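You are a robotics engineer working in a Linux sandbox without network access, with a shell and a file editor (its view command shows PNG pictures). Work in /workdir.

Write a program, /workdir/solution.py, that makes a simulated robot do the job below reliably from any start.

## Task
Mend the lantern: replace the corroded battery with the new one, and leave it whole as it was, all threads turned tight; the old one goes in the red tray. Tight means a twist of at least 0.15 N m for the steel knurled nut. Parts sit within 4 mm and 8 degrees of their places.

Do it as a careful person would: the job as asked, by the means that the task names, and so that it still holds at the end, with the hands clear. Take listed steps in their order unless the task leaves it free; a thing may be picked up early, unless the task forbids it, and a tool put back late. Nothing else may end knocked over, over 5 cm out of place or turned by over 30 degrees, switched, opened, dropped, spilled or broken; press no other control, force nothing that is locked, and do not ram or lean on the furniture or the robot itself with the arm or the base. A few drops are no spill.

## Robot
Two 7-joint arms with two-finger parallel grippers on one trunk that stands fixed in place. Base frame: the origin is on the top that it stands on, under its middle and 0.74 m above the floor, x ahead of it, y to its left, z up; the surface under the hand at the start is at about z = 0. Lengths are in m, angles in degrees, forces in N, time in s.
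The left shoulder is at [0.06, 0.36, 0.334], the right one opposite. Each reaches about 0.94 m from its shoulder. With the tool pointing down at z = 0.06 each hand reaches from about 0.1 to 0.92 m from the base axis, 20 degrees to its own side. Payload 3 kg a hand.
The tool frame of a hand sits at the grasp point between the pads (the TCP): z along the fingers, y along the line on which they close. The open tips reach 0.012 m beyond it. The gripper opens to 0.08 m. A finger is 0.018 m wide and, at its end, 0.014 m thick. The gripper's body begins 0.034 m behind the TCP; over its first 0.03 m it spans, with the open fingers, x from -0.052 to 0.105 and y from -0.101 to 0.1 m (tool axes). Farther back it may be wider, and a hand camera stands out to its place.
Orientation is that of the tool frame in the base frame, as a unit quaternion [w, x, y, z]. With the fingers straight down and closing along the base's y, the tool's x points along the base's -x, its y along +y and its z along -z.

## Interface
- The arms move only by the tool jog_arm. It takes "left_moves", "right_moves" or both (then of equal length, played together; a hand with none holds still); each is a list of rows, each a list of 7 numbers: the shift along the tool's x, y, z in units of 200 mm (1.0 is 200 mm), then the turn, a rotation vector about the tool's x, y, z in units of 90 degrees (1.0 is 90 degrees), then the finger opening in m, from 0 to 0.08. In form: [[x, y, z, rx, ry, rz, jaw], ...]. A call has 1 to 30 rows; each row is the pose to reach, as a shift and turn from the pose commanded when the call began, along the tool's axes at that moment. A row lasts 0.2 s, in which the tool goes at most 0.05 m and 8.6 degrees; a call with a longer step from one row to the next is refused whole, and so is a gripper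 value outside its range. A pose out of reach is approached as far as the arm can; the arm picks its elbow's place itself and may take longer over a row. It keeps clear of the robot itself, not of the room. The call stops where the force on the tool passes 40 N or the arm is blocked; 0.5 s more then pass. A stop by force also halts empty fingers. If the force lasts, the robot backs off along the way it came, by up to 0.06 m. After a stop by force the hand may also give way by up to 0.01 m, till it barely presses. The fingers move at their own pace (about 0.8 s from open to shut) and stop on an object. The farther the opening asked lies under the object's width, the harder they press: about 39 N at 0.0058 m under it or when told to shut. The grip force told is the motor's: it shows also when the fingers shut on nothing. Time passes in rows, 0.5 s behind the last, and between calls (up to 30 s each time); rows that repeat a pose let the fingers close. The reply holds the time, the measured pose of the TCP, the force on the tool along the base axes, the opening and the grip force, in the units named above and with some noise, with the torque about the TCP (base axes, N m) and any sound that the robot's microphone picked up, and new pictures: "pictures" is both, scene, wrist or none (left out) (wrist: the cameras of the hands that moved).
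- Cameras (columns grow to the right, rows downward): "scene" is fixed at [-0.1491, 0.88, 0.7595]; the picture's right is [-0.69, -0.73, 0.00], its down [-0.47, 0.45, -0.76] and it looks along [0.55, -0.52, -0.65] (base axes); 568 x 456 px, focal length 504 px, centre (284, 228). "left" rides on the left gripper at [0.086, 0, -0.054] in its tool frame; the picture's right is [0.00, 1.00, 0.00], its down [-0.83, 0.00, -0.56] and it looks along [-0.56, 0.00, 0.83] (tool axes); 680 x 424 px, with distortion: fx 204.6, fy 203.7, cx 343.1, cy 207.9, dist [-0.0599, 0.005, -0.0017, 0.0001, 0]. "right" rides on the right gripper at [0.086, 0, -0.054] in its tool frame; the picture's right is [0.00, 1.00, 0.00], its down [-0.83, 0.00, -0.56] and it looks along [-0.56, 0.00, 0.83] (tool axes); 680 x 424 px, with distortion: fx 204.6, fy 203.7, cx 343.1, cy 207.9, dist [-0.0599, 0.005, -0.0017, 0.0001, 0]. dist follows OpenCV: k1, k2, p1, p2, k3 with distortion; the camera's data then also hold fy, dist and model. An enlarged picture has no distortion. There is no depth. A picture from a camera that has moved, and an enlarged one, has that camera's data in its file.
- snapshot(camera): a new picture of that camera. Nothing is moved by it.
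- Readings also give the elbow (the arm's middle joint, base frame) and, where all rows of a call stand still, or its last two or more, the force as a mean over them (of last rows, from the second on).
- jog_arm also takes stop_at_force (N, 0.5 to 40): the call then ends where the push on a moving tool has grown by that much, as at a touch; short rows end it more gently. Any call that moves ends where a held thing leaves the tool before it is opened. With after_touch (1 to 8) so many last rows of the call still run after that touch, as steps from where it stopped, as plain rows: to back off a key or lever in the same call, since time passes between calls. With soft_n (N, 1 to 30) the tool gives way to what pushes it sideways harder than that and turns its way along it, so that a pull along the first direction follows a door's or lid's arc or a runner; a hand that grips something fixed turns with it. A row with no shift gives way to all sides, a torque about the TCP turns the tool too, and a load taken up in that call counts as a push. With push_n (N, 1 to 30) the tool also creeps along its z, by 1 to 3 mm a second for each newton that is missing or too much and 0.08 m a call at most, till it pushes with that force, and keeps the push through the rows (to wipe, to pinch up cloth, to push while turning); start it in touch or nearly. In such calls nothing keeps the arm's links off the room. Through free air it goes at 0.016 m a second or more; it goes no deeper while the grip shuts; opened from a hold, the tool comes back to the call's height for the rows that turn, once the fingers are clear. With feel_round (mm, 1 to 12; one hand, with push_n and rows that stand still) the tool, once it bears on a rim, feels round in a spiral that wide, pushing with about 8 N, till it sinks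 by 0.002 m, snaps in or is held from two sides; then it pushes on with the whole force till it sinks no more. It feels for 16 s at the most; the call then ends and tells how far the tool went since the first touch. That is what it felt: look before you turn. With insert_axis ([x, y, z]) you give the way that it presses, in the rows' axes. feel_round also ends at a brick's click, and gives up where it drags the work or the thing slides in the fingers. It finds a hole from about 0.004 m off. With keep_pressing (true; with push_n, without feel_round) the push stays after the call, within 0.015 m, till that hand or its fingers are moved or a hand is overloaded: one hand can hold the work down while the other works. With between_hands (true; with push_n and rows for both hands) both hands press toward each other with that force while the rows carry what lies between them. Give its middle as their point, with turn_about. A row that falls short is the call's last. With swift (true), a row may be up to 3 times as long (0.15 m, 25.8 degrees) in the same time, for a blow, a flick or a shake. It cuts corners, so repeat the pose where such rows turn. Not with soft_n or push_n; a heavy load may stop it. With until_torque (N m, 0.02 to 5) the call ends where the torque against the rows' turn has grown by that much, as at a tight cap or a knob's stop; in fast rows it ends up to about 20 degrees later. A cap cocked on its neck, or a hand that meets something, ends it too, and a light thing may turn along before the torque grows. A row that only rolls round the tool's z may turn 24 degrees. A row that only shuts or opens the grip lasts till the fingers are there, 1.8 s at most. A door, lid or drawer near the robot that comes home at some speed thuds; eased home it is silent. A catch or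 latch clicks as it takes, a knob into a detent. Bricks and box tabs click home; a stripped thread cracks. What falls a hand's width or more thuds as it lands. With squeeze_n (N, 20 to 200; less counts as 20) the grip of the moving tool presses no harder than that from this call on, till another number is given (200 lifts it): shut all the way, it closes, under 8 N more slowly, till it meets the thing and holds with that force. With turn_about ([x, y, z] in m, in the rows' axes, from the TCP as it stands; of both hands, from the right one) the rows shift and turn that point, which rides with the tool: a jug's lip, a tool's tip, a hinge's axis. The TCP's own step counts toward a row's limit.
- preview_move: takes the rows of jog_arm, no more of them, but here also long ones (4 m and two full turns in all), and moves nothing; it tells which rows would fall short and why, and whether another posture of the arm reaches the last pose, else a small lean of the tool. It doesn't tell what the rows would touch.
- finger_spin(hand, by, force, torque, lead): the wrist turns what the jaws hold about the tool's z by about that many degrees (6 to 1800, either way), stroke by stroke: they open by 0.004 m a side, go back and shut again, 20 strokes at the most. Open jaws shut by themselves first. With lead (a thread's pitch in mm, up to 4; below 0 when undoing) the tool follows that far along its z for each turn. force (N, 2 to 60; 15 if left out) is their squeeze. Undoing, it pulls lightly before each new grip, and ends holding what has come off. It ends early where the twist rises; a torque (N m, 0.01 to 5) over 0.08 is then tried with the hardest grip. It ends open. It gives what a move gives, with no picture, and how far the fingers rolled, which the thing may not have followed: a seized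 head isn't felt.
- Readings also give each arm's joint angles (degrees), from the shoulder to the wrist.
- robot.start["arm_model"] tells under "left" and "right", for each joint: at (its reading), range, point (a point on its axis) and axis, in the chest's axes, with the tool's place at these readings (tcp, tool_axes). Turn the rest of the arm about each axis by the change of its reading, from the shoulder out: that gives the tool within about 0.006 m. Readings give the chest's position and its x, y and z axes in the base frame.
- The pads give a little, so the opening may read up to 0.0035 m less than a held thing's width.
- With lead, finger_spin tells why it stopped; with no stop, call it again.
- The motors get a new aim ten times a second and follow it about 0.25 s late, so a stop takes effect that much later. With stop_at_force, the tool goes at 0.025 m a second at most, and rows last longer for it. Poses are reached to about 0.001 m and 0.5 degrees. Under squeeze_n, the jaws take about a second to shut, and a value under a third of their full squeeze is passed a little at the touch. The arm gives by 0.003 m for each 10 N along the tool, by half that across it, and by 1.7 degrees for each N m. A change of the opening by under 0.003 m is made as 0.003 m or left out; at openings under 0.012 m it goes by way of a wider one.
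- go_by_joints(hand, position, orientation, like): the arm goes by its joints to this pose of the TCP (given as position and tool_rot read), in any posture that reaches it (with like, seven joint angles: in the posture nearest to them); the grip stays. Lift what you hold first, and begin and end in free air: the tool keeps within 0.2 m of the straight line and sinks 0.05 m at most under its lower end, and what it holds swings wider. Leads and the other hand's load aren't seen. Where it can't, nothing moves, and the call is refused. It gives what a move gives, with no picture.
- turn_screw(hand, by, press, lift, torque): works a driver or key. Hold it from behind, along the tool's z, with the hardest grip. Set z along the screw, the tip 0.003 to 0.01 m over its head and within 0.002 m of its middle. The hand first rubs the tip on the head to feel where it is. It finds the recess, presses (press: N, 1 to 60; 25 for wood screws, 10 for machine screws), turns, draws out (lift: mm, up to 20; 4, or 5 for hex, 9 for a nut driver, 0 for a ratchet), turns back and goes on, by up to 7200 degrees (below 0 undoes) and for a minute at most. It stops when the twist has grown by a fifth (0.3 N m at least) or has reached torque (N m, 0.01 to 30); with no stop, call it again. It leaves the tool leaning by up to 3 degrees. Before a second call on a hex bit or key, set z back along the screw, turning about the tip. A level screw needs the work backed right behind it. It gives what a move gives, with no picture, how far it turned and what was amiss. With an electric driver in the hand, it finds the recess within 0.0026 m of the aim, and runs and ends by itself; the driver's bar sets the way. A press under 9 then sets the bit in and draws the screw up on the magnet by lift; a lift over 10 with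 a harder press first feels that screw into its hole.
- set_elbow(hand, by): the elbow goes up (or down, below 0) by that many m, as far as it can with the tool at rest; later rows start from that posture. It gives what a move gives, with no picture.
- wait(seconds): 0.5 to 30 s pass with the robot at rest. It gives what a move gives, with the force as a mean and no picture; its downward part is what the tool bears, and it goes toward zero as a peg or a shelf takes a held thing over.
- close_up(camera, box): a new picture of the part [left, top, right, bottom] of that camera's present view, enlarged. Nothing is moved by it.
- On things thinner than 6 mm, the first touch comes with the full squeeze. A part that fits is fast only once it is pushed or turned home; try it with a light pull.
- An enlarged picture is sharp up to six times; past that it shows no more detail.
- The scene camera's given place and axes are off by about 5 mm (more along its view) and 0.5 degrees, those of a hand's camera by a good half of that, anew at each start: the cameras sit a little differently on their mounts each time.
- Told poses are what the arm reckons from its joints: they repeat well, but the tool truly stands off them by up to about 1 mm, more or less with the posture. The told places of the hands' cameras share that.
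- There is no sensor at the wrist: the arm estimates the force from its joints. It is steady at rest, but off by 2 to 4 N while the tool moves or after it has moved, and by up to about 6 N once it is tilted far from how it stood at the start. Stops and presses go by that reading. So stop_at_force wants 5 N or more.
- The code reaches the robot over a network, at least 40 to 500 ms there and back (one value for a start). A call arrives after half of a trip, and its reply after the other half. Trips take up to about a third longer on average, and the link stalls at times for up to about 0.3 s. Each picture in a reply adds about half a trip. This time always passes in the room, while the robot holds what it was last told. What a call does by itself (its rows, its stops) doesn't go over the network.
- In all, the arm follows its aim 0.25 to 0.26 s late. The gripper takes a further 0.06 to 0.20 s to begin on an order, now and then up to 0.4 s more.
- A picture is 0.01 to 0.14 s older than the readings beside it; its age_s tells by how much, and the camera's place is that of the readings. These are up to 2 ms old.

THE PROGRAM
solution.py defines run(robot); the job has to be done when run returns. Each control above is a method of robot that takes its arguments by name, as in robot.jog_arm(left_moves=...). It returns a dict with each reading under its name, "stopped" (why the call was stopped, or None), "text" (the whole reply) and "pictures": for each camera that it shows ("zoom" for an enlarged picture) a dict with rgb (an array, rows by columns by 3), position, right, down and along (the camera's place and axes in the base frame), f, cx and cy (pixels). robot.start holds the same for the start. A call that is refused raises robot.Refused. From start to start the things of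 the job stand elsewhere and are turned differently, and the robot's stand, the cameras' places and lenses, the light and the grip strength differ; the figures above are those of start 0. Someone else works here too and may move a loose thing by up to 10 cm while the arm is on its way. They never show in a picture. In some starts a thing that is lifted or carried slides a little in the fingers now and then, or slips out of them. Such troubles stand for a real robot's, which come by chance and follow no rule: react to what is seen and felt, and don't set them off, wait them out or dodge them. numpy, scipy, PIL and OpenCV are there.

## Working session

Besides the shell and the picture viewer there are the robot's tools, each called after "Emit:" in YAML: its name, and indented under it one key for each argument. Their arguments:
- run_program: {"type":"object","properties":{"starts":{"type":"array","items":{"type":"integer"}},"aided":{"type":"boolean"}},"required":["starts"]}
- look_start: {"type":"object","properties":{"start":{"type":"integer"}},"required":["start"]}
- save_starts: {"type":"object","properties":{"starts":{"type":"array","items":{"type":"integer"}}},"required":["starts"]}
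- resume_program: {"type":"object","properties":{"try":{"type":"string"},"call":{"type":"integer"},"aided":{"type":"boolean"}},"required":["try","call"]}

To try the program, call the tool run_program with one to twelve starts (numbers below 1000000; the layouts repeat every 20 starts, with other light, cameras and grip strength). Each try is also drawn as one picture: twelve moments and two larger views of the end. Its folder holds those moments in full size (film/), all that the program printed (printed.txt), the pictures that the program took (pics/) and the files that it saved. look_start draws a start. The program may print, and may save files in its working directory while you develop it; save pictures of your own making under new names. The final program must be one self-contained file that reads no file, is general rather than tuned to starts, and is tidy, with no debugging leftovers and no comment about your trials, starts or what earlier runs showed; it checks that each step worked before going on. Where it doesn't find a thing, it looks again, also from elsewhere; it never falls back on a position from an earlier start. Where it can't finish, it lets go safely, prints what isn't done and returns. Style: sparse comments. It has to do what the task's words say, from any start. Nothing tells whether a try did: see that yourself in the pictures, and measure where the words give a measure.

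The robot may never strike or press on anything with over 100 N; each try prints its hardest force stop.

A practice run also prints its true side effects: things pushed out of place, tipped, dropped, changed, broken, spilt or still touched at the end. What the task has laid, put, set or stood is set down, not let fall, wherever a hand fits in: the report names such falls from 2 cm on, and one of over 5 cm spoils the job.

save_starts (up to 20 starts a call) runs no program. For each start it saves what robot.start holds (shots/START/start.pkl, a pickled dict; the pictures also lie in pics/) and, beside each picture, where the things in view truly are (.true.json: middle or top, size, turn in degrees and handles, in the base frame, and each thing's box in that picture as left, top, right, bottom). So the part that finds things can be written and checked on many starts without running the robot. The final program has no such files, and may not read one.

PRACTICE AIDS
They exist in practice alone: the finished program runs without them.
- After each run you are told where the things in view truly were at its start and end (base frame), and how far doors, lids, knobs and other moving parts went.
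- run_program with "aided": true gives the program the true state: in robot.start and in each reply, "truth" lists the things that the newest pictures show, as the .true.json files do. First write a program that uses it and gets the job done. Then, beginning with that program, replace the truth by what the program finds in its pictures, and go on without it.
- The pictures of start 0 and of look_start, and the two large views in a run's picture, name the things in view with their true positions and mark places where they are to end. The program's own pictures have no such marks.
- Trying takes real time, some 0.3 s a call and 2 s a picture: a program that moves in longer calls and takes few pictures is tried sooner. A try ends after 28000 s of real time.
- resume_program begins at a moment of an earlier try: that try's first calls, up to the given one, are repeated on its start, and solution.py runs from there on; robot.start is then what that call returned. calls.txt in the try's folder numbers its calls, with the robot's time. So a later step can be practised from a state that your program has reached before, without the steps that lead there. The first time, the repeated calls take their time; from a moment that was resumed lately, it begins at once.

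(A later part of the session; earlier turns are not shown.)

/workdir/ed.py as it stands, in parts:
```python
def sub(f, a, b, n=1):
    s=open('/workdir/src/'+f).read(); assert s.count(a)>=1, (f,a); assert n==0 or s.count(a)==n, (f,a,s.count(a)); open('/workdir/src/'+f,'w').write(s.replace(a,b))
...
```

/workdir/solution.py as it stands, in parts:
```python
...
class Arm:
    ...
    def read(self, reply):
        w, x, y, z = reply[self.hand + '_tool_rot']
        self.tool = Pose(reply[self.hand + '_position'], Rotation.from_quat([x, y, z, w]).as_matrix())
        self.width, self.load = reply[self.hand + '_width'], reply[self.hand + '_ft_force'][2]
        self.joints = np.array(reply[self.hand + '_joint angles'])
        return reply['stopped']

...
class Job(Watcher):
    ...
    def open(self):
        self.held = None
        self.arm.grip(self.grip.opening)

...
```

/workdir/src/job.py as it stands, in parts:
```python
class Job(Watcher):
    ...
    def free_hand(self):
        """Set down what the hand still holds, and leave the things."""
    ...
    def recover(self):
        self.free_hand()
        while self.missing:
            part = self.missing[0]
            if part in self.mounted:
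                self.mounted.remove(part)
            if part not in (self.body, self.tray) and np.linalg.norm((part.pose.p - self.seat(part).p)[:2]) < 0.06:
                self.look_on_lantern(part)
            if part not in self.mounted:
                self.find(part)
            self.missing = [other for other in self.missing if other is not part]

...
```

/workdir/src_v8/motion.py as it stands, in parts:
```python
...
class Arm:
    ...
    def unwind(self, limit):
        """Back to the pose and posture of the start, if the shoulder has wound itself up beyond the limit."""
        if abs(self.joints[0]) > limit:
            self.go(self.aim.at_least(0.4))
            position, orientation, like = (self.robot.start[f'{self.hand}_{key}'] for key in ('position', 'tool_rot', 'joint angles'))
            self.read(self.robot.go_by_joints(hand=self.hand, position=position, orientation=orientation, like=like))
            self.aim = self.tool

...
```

View /workdir/runs/042_start222/film.png

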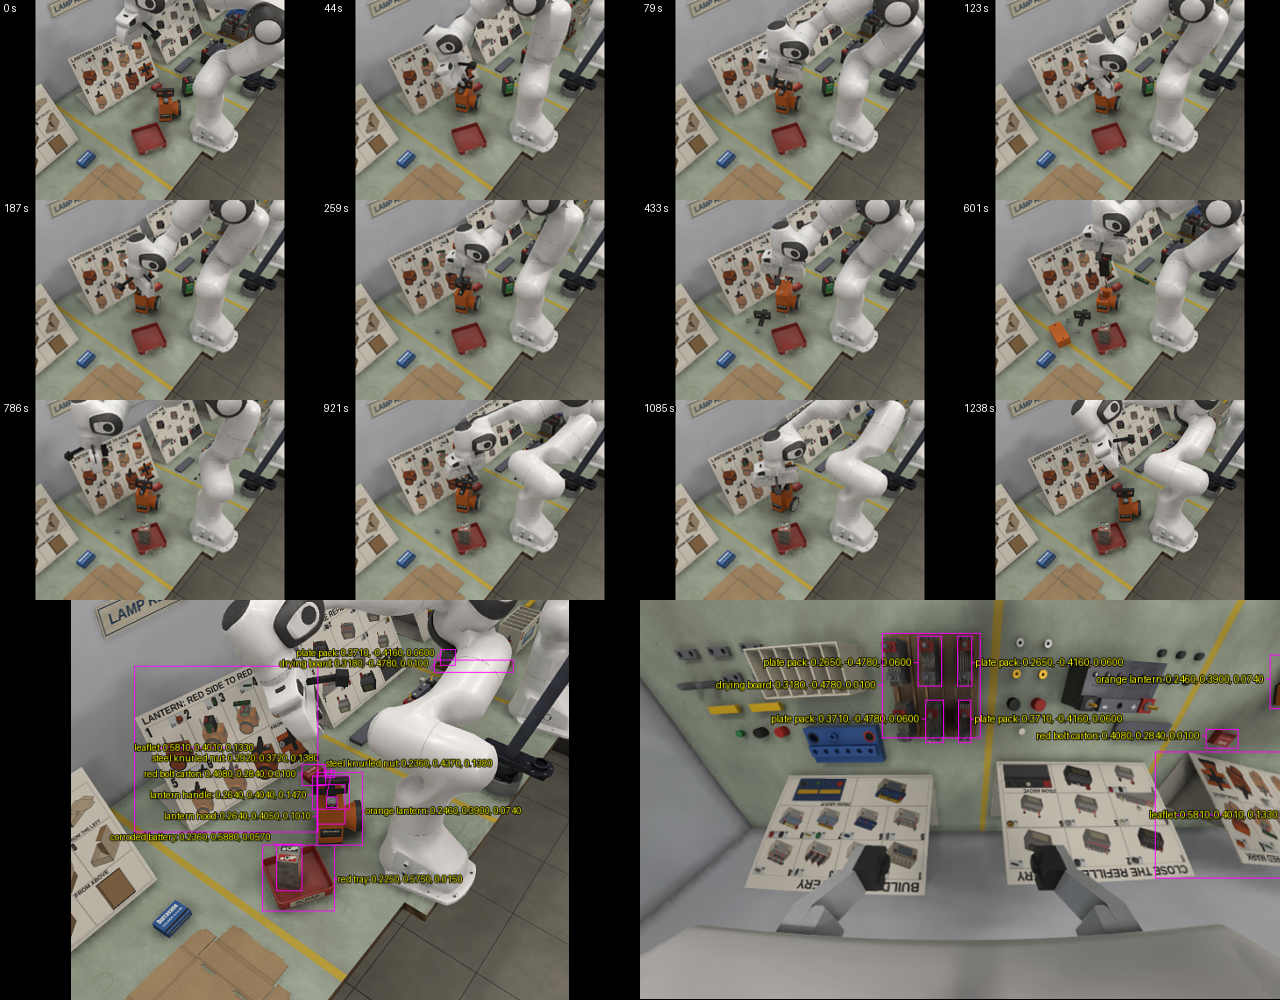

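```bash
cd /workdir && ./build.sh && (python3 -m pyflakes solution.py 2>&1 | head); python3 - <<'EOF'
import ast,re,collections
s=open('/workdir/solution.py').read(); t=ast.parse(s)
words=collections.Counter(re.findall(r'[A-Za-z_]\w*',s))
names=set()
for n in ast.walk(t):
    if isinstance(n,(ast.FunctionDef,ast.ClassDef)): names.add(n.name)
    elif isinstance(n,ast.Name) and isinstance(n.ctx,ast.Store): names.add(n.id)
    elif isinstance(n,ast.Attribute) and isinstance(n.ctx,ast.Store): names.add(n.attr)
    elif isinstance(n,ast.alias): names.add(n.asname or n.name)
    elif isinstance(n,ast.arg): names.add(n.arg)
print('once:',[n for n in names if words[n]==1])
print('longest line',max(map(len,s.split('\n'))))
EOF
grep -n "#\|print(\|open(" solution.py; cat src/camera.py src/shape.py
```

```text
1647 solution.py
python3.13: No module named pyflakes
once: ['run', '__matmul__']
longest line 147
1017:        for drag in () if aside else (-15, -30, -45):  # tightening the nuts turns the lantern that way
1282:            self.open()
1306:    def open(self):
1311:        self.open()
1377:        ease = 0.85 if nut.slack < -240 else 1.0  # weak fingers slip on the knurl under the full push
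1391:        self.open()
1407:            self.open()
1463:        self.open()
1534:            self.open()
1646:        print(f'Stopped: {trouble}. Not done:', '; '.join(step[0] for step in steps))


COLOURS = ('green', 'orange', 'red', 'dark', 'steel', 'casing', 'copper', 'bench', 'yellow')
BENCH = np.array([-0.055, 0.115])


def ramp(value, zero, one):
    return np.clip((value - zero) / (one - zero), 0, 1)


def chroma(rgb):
    return -np.diff(np.log(rgb + 8), axis=-1)


class Lens:
    """What is learnt about a camera: how it sits off its told place, and its colour cast."""

    def __init__(self):
        self.mount, self.cast = np.zeros(6), np.zeros(2)


class View:
    def __init__(self, picture, lens, hidden_by=()):
        self.rgb = np.array(picture['rgb'][..., :3], np.float32)
        self.smooth = cv2.GaussianBlur(self.rgb, (0, 0), 0.8)
        self.size = np.array(self.rgb.shape[1::-1])
        axes = np.array([picture['right'], picture['down'], picture['along']], float)
        self.told = Pose(picture['position'], Rotation.from_matrix(axes.T).as_matrix())
        self.focal = np.array([picture['f'], picture.get('fy') or picture['f']], float)
        self.centre = np.array([picture['cx'], picture['cy']], float)
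        self.dist = np.array(picture.get('dist', np.zeros(5)), float)
        self.lens, self.hidden_by = lens, list(hidden_by)

    @cached_property
    def colours(self):
        """How much each pixel looks like each of COLOURS."""
        level = self.smooth.mean(2)
        rg, gb = np.moveaxis(chroma(self.smooth) - self.lens.cast, 2, 0)
        tint = np.hypot(rg, gb)
        off_bench = np.hypot((gb - rg - BENCH[1] + BENCH[0]) / 2, (rg + gb - BENCH.sum()) / 2.5)
        bench = ramp(off_bench, 0.055, 0.025) * ramp(level, 50, 75)
        green = ramp(rg, -0.15, -0.32)
        yellow = ramp(gb - rg, 0.15, 0.25) * ramp(rg + gb, 0.1, 0.2) * ramp(rg, -0.15, -0.08) * ramp(level, 50, 75)
        return np.array([
            green,
            ramp(rg, 0.2, 0.4) * ramp(gb - 0.4 * rg, -0.03, 0.1),
            ramp(rg, 0.25, 0.5) * ramp(gb - 0.4 * rg, 0.05, -0.08),
            ramp(level, 160, 60) * ramp(tint, 0.4, 0.2) * (1 - bench),
            np.maximum(ramp(level, 70, 110) * ramp(tint, 0.25, 0.12) * ramp(gb - rg, 0.14, 0.07), ramp(level, 215, 240)),
            np.max([ramp(tint, 0.35, 0.2) * (1 - bench), green, yellow], 0),
            np.maximum(ramp(rg + gb, 0.1, 0.3), ramp(level, 215, 240)),
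            bench,
            yellow], np.float32)

    @cached_property
    def bare(self):
        level = self.smooth.mean(2)
        spotless = ramp(level / (cv2.morphologyEx(level, cv2.MORPH_CLOSE, np.ones((13, 13))) + 1), 0.6, 0.8)
        return cv2.erode(cv2.medianBlur(self.colours[-2] + self.colours[-1], 5) * spotless, np.ones((3, 3)))

    def depth_of_colour(self, points):
        """The share of the points that look black or green."""
        level = self.smooth.mean(2)
        black = ramp(level / np.average(level, weights=self.colours[-2] + 1e-6), 0.6, 0.4)
        return lookup(np.maximum(black, self.colours[0]), self.project(points)).mean()

    def camera(self, extra=0.0):
        d = self.lens.mount + extra
        return self.told @ Pose(d[:3], spin(d[3:]))

    def project(self, points, extra=0.0):
        q = self.camera(extra).local(points)
        depth = np.maximum(q[..., 2], 1e-4)
        x, y = q[..., 0] / depth, q[..., 1] / depth
        k1, k2, p1, p2, k3 = self.dist
        r = np.minimum(x * x + y * y, 9.0)
        gain = 1 + r * (k1 + r * (k2 + r * k3))
        uv = np.stack([x * gain + 2 * p1 * x * y + p2 * (r + 2 * x * x),
                       y * gain + p1 * (r + 2 * y * y) + 2 * p2 * x * y], -1)
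        return np.clip(uv * self.focal + self.centre, -1e4, 1e4)

    def inside(self, uv, margin=2):
        return np.all((uv > margin) & (uv < self.size - 1 - margin), -1)

    def unhidden(self, points, things):
        eye, seen = self.camera().p, np.ones(len(points), bool)
        for shape, pose in [*things, *self.hidden_by]:
            seen &= ~shape.hides(pose.local(points), pose.local(eye))
        return seen


def lookup(image, uv, outside=0.0):
    flat = uv.astype(np.float32).reshape(-1, uv.shape[-2], 2)
    out = cv2.remap(image, flat, None, cv2.INTER_LINEAR, borderValue=(outside,) * 4)
    return out.reshape(uv.shape[:-1] + image.shape[2:])


def grid(centre, half, cell, z):
    x = centre[0] + np.arange(-half[0], half[0] + cell / 2, cell)
    y = centre[1] + np.arange(-half[1], half[1] + cell / 2, cell)
    return np.stack(np.broadcast_arrays(x[:, None], y[None, :], z), -1)


def box(x, y, z, corner=0.0):
    """Corner points in mm; x and y are half sizes or ranges, z is a range."""
    spans = [(-s, s) if np.isscalar(s) else s for s in (x, y, z)]
    rounding = [(1, 0, 0), (0, 1, 0), (0, 0, 1), (.707, .707, 0), (.707, 0, .707), (0, .707, .707)]
    return np.unique([[spans[k][s[k]] + (2 * s[k] - 1) * corner * (d[k] - 1) for k in range(3)]
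                      for s in np.ndindex(2, 2, 2) for d in rounding], axis=0)


def ring(x, radius, z, n=24):
    a = np.arange(n) * 2 * np.pi / n
    return np.stack([x + radius * np.cos(a), radius * np.sin(a), np.full(n, float(z))], -1)


def lathe(x, *profile):
    return np.vstack([ring(x, radius, z) for radius, z in profile])


def patch(x, y, z):
    return np.array([[x[0], -y, z], [x[1], -y, z], [x[1], y, z], [x[0], y, z]], float)


def spread(a, b, counts):
    """So many points along each of the lines from a to b, and the line that each lies on."""
    ends = np.cumsum(counts)
    at = np.arange(ends[-1])
    k = np.searchsorted(ends, at)
    return k, b[k] + (a - b)[k] * ((ends[k] - at) / counts[k])[:, None]


class Shape:
    """Convex pieces (colour, points in mm), and outlines on level faces with their colour on the left."""

    def __init__(self, pieces, marks=()):
        self.pieces, self.marks, self.planes, edges, tints = pieces, marks, [], [], []
        for colour, points in pieces:
            hull = ConvexHull(points / 1000)
            self.planes.append(np.unique(hull.equations.round(6), axis=0))
            for i, k in np.ndindex(len(hull.simplices), 3):
                j = hull.neighbors[i, k]
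                m, n = hull.equations[[i, j], :3]
                if j > i and m @ n < 0.9999:
                    edges.append([*hull.points[np.delete(hull.simplices[i], k)], m, n, (m + n) / 2])
                    tints.append(COLOURS.index(colour))
        for colour, points in marks:
            facing = UP if points[0, 2] > 0 else -UP
            for a, b in zip(points / 1000, np.roll(points, -1, 0) / 1000):
                edges.append([a, b, facing, facing, np.cross(b - a, UP) / np.linalg.norm(b - a)])
                tints.append(COLOURS.index(colour))
        self.a, self.b, self.m, self.n, self.out = np.array(edges).transpose(1, 0, 2)
        self.tint, self.bend = np.array(tints), np.sum(self.m * self.n, 1)
        self.corners = np.vstack([points for _, points in pieces]) / 1000
        self.middle = (self.corners.min(0) + self.corners.max(0)) / 2
        self.radius = np.linalg.norm(self.corners - self.middle, axis=1).max()

    def lying(self, R):
        """The pose that is turned by R and touches the bench, with its middle over the origin."""
        return Pose([*-R[:2] @ self.middle, -np.min(self.corners @ R[2])], R)

    def hides(self, points, eye):
        hidden = np.zeros(len(points), bool)
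        for planes in self.planes:
            start = points @ planes[:, :3].T + planes[:, 3] + 0.0002
            rise = (eye - points) @ planes[:, :3].T
            t = -start / np.where(np.abs(rise) < 1e-12, 1e-12, rise)
            hidden |= np.where(rise < 0, t, 0).max(1, initial=0) < np.where(rise >= 0, t, 1).min(1, initial=1)
        return hidden

    @cached_property
    def cloud(self):
        points = np.linspace(self.a, self.b, 11).reshape(-1, 3)
        points = np.vstack([points * [k, k, 1] for k in (1, 0.5, 0)])
        return points[np.unique((points / 0.012).round(), axis=0, return_index=True)[1]]

    def top(self, pose, points):
        """The height of the upper side at each point's place, and its colour (-1: the shape is not there)."""
        height, tint = np.zeros(points.shape[:-1]), np.full(points.shape[:-1], -1)
        for (colour, _), planes in zip(self.pieces, self.planes):
            slope = planes[:, :3] @ pose.R[2]
            slope[np.abs(slope) < 1e-6] = 1e-9
            z = -(pose.local(points * [1, 1, 0]) @ planes[:, :3].T + planes[:, 3]) / slope
            top = np.where(slope > 0, z, 9).min(-1)
            higher = top > np.maximum(np.where(slope < 0, z, -9).max(-1), height)
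            height[higher], tint[higher] = top[higher], COLOURS.index(colour)
        return height, tint

    def from_above(self, pose):
        """Points on the upper side with their colours, and points just beside the shape."""
        corners = pose.place(self.corners)
        low, high = corners.min(0), corners.max(0)
        cell = np.sqrt(np.prod((high - low)[:2])) / 14
        points = grid((low + high) / 2, (high - low) / 2 + 2.5 * cell, cell, 0.0)
        points[..., 2], tint = self.top(pose, points)
        own = pose.local(points)
        for colour, outline in self.marks:
            a = outline / 1000
            left = np.cross(np.roll(a, -1, 0) - a, own[..., None, :] - a)[..., 2] > 0
            tint[left.all(2) & (np.abs(own[..., 2] - a[0, 2]) < 0.002)] = COLOURS.index(colour)
        gap, nearest = ndimage.distance_transform_edt(tint < 0, return_indices=True)
        points[..., 2] = points[tuple(nearest)][..., 2]
        return points[tint >= 0], tint[tint >= 0], points[(gap > 1.2) & (gap < 2.3)]

    def facing(self, eye):
        """Which edges show from the eye, and which of them are creases."""
        first, second = (eye @ normal.T > np.sum(self.a * normal, 1) for normal in (self.m, self.n))
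        crease = first & second & (self.bend < 0.5)
        return (first != second) | crease | (first & (self.bend == 1)), crease

    def outline(self, pose, view, spacing, others=()):
        """Points on the edges in view, the outward way in the picture, and the colour that ends there (-1: none)."""
        shown, crease = self.facing(pose.local(view.camera().p))
        shown = np.flatnonzero(shown)
        a, b = pose.place(self.a[shown]), pose.place(self.b[shown])
        k, points = spread(a, b, np.linalg.norm(view.project(a) - view.project(b), axis=1).clip(1e-6, 600) / spacing)
        uv = view.project(points)
        across = (view.project(points + (b - a)[k] * 0.01) - uv)[:, ::-1] * [-1, 1]
        outward = view.project(points + self.out[shown[k]] @ pose.R.T * 1e-4) - uv
        across *= (np.sign(np.sum(across * outward, 1)) / (np.linalg.norm(across, axis=1) + 1e-12))[:, None]
        keep = view.inside(uv) & view.unhidden(points, [(self, pose), *others])
        return points[keep], across[keep], np.where(crease, -1, self.tint)[shown[k]][keep]


def nearest_edges(view, uv, across, tint, reach):
    """For each point the offset in pixels to the likeliest edge across it, and a weight for that."""
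    offsets = np.arange(-reach - 3, reach + 3.1, 0.5)
    line = uv[:, None] + offsets[:, None] * across[:, None]
    side = across[:, None, ::-1] * [-1, 1]
    profile = sum(lookup(view.smooth, line + k * side) for k in (-1.2, 0, 1.2)) / 3
    slope = np.linalg.norm(profile[:, 6:-4] - profile[:, 4:-6], axis=2)
    before, here, after = slope[:, :-2], slope[:, 1:-1], slope[:, 2:]
    strength = here / (profile[:, 6:-6].mean(2) + 40)
    agrees = np.zeros_like(here)
    for k in set(tint) - {-1}:
        colour = lookup(view.colours[k], line[tint == k])
        agrees[tint == k] = colour[:, 1:-11] - colour[:, 11:-1]
    peak = (here > before) & (here >= after) & (strength > 0.025) & view.inside(line[:, 6:-6])
    worth = peak * strength / (strength + 0.1) * np.clip(0.25 + agrees, 0.03, 1)
    offsets = offsets[6:-6]
    k = np.argmax(worth * np.exp(-0.5 * (offsets / (0.7 * reach)) ** 2), 1)
    i = np.arange(len(uv))
    bow = np.minimum(before - 2 * here + after, -1e-6)[i, k]
    return offsets[k] + np.clip(0.25 * (before - after)[i, k] / bow, -0.5, 0.5), worth[i, k]


FLAT = np.diag([0.02, 0.02, 0, 0, 0, 0.3])
FREE = np.diag([0.01, 0.01, 0.01, 0.3, 0.3, 0.3])
SLID = np.diag([0, 0, 0.005, 0, 0, 0])
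STUCK = np.diag([0.001, 0.001, 0.02, 0.05, 0.05, 0.02])
MOUNT = np.array([0.003, 0.003, 0.003, 0.006, 0.006, 0.006])


def fit(shape, pose, views, doubt=FLAT, others=(), reach=0.004, calibrate=False):
    """Move the pose till the shape's edges lie on the pictures'; returns it and the share that do."""
    moved, share, lens = np.zeros(6), 0.0, views[0].lens
    for stage in (1, 1, 0.7, 0.5, 0.35, 0.25, 0.15, 0.1, 0, 0):
        H, g = np.eye(12), -np.concatenate([moved, lens.mount / MOUNT * calibrate])
        hits, total = 0.0, 1e-9
        for view in views:
            scale = view.focal[0] / np.linalg.norm(pose.place(shape.corners.mean(0)) - view.camera().p)
            span = int(np.clip(reach * stage * scale, 2, 30))
            points, across, tint = shape.outline(pose, view, 3, others)
            if len(points) < 5:
                continue
            uv = view.project(points)
            offset, worth = nearest_edges(view, uv, across, tint, span)
            shifts = [view.project(pose.nudged(d * 1e-3).place(pose.local(points))) for d in doubt.T]
            shifts += [view.project(points, d * 1e-3) for d in np.diag(MOUNT)] if calibrate else [uv] * 6
            J = np.sum((np.array(shifts) - uv) * across, 2).T * 1e3
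            weight = worth / (1 + (offset / (0.35 * span)) ** 2) / span
            H += J.T @ (J * weight[:, None])
            g += J.T @ (offset * weight)
            hits += np.sum((worth > 0) & (np.abs(offset) < max(1.0, 0.0005 * scale)))
            total += len(points)
        step = np.linalg.solve(H, g)
        pose, moved, share = pose.nudged(doubt @ step[:6]), moved + step[:6], hits / total
        lens.mount += step[6:] * MOUNT
    return pose, share


def best_fit(shape, guesses, view, doubt=FLAT, others=(), reach=0.004):
    best = (None, -1.0)
    for guess in guesses:
        best = max(best, fit(shape, guess, [view], doubt, others, reach), key=lambda found: found[1])
        if best[1] > 0.8:
            break
    return best


def aligned(shape, pose, views, others, reach=0.01):
    """The pose, shifted along the bench and turned a little, at which the most edges lie on the pictures' edges."""
    middle = Pose(pose.place(shape.middle))
    turns = [middle.turned(angle) @ middle.inverse() for angle in (0, -4, 4)]
    shifts, score = grid((0, 0), (reach, reach), reach / 5, 0.0).reshape(-1, 3), np.zeros((3, 121))
    for view in views:
        scale = view.focal[0] / np.linalg.norm(middle.p - view.camera().p)
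        points, across, tint = shape.outline(pose, view, max(3, scale / 400), others)
        if len(points):
            uv = view.project(np.array([turned.place(points) for turned in turns])[:, None] + shifts[:, None])
            inner, outer = (uv + side * across * max(1.2, scale * reach / 7) for side in (-1, 1))
            step = np.linalg.norm(lookup(view.smooth, inner) - lookup(view.smooth, outer), axis=-1)
            agrees = np.zeros_like(step)
            for k in set(tint) - {-1}:
                agrees[..., tint == k] = np.subtract(*(lookup(view.colours[k], at[:, :, tint == k]) for at in (inner, outer)))
            score += np.sum(step / (step + 25) * np.clip(0.5 + agrees, 0, 1), -1)
    i, j = np.unravel_index(score.argmax(), score.shape)
    return Pose(shifts[j]) @ turns[i] @ pose


def likeness(sight, views, R=np.eye(3), places=np.zeros((1, 3))):
    """How well the colours seen agree with a shape's sight from above, turned by R and moved to each of the places."""
    points, tint, beside = sight
    kinds, counts = np.unique(tint, return_counts=True)
    scores, weights = [], []
    for view in views:
        uv = view.project(places[:, None] + points @ R.T)
        shares = [lookup(view.colours[k], uv[:, tint == k]).mean(1) for k in kinds]
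        spill = lookup(view.colours[kinds[counts.argmax()]], view.project(places[:, None] + beside @ R.T)).mean(1)
        inner = np.exp(np.average(np.log(np.array(shares) + 0.05), 0, np.sqrt(counts)))
        scores.append(inner * (1 - 0.8 * spill))
        weights.append(view.inside(uv).mean(1) ** 2)
    return np.sum(np.multiply(scores, weights), 0) / (np.sum(weights, 0) + 0.3)


def search(shape, rest, views, centre, half, others, period, odds):
    """The likeliest poses of the shape resting that way within half of the centre, on the bench or on the others."""
    sight = points, tint, _ = shape.from_above(rest)
    cell = min(np.ptp(points[:, :2], axis=0).min() / 6, 0.008)
    places = grid(centre, half, cell, 0.0)
    places[..., 2] = np.max([places[..., 2], *[other.top(pose, places)[0] for other, pose in others]], 0)
    key = points[tint == tint.min()]
    seen = [lookup(v.colours[tint.min()], v.project(places + UP * np.median(key[:, 2])), np.nan) for v in views]
    away = ndimage.distance_transform_edt(np.nansum(np.subtract(seen, 0.5), 0) <= 0) * cell
    places = places[away < np.hypot(*key[:, :2].T).min() + 1.5 * cell]
    places = places[odds(places) > 0]
    places = places[::len(places) // 3000 + 1]
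    period = period if abs(rest.R[2, 2]) > 0.99 else 360
    yaws = np.arange(0, period, max(12, 60 * cell / np.abs(points[:, :2]).max()))
    scores = np.array([likeness(sight, views, turn('z', yaw), places) for yaw in yaws]) if len(places) else np.zeros(1)
    found = []
    while len(found) < 4 and scores.max() > 0.2:
        weighed = scores * (scores > 0.2) * odds(places)
        i, j = np.unravel_index(weighed.argmax(), scores.shape)
        found.append((weighed.max(), standing(*places[j], yaws[i]) @ rest))
        scores[np.ix_(np.abs(wrap(yaws - yaws[i], period)) < 30, np.linalg.norm(places - places[j], axis=1) < 0.02)] = 0
    return found


def on_edges(shape, poses, view, width):
    """For each of a stack of poses, how well its outline lies within width of edges of its colour."""
    length = np.linalg.norm(shape.b - shape.a, axis=1)
    k, points = spread(shape.a, shape.b, 100 * length / length.sum())
    eyes = np.einsum('ni,nij->nj', view.camera().p - poses.p, poses.R)
    shown, crease = (flags[:, k] for flags in shape.facing(eyes))
    across = np.cross((shape.b - shape.a)[k], eyes[:, None] - points)
    across *= (width * np.sign(np.sum(across * shape.out[k], -1)) / np.linalg.norm(across, axis=-1))[..., None]
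    sides = [view.project(poses.place(points + side * across)) for side in (-1, 1)]
    step = np.linalg.norm(np.subtract(*(lookup(view.smooth, uv) for uv in sides)), axis=-1)
    inner, outer = (lookup(view.colours[shape.tint[0]], uv) for uv in sides)
    return np.average(inner * step / (step + 25) * (1 - 0.5 * outer * ~crease) * view.inside(sides[1]), 1, shown)


def search_askew(shape, views, centre):
    """The likeliest pose of the shape turned anyhow near the centre, and that pose upside down."""
    rng, half = np.random.default_rng(0), min(shape.radius, 0.03)
    middles = centre * [1, 1, 0] + rng.uniform([-half, -half, 0], [half, half, 0.16], (30000, 3))
    odds = np.prod([lookup(view.colours[shape.tint[0]], view.project(middles)) + 0.1 for view in views], 0)
    middles, turns = rng.choice(middles, 10000, p=odds / odds.sum()), Rotation.random(10000, rng).as_matrix()
    for width in np.geomspace(0.16, 0.03, 9):
        poses = Pose(middles - turns @ shape.middle, turns)
        score = np.sum([on_edges(shape, poses, view, width * shape.radius) for view in views], 0)
        sunk = poses.p[:, 2] + np.min(turns[:, 2] @ shape.corners.T, 1) < -2 * width * shape.radius
        best = np.repeat(np.argsort(sunk - score / len(views))[:200], 10)
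        middles = rng.normal(middles[best], 0.6 * width * shape.radius)
        turns = spin(rng.normal(0, 0.8 * width, middles.shape)) @ turns[best]
    return [poses[best[0]] @ Pose(shape.middle, turn('x', angle)) @ Pose(-shape.middle) for angle in (0, 180)]


def judge(shape, guess, views, others, doubt=FLAT):
    """A score from edges and colours, the share of edges found, and the pose after a fit."""
    pose, share = fit(shape, aligned(shape, guess, views, others) if doubt is FLAT else guess, views, doubt, others, 0.006)
    return share * likeness(shape.from_above(pose), views)[0], share, pose
```

```bash
cd /workdir && python3 - <<'EOF'
from ed import *
sub('job.py',"""        self.free_hand()
        while self.missing:""","""        self.free_hand()
        self.arm.unwind(140)
        while self.missing:""")
EOF
./build.sh trace.py
```

```text
1752 solution.py
```

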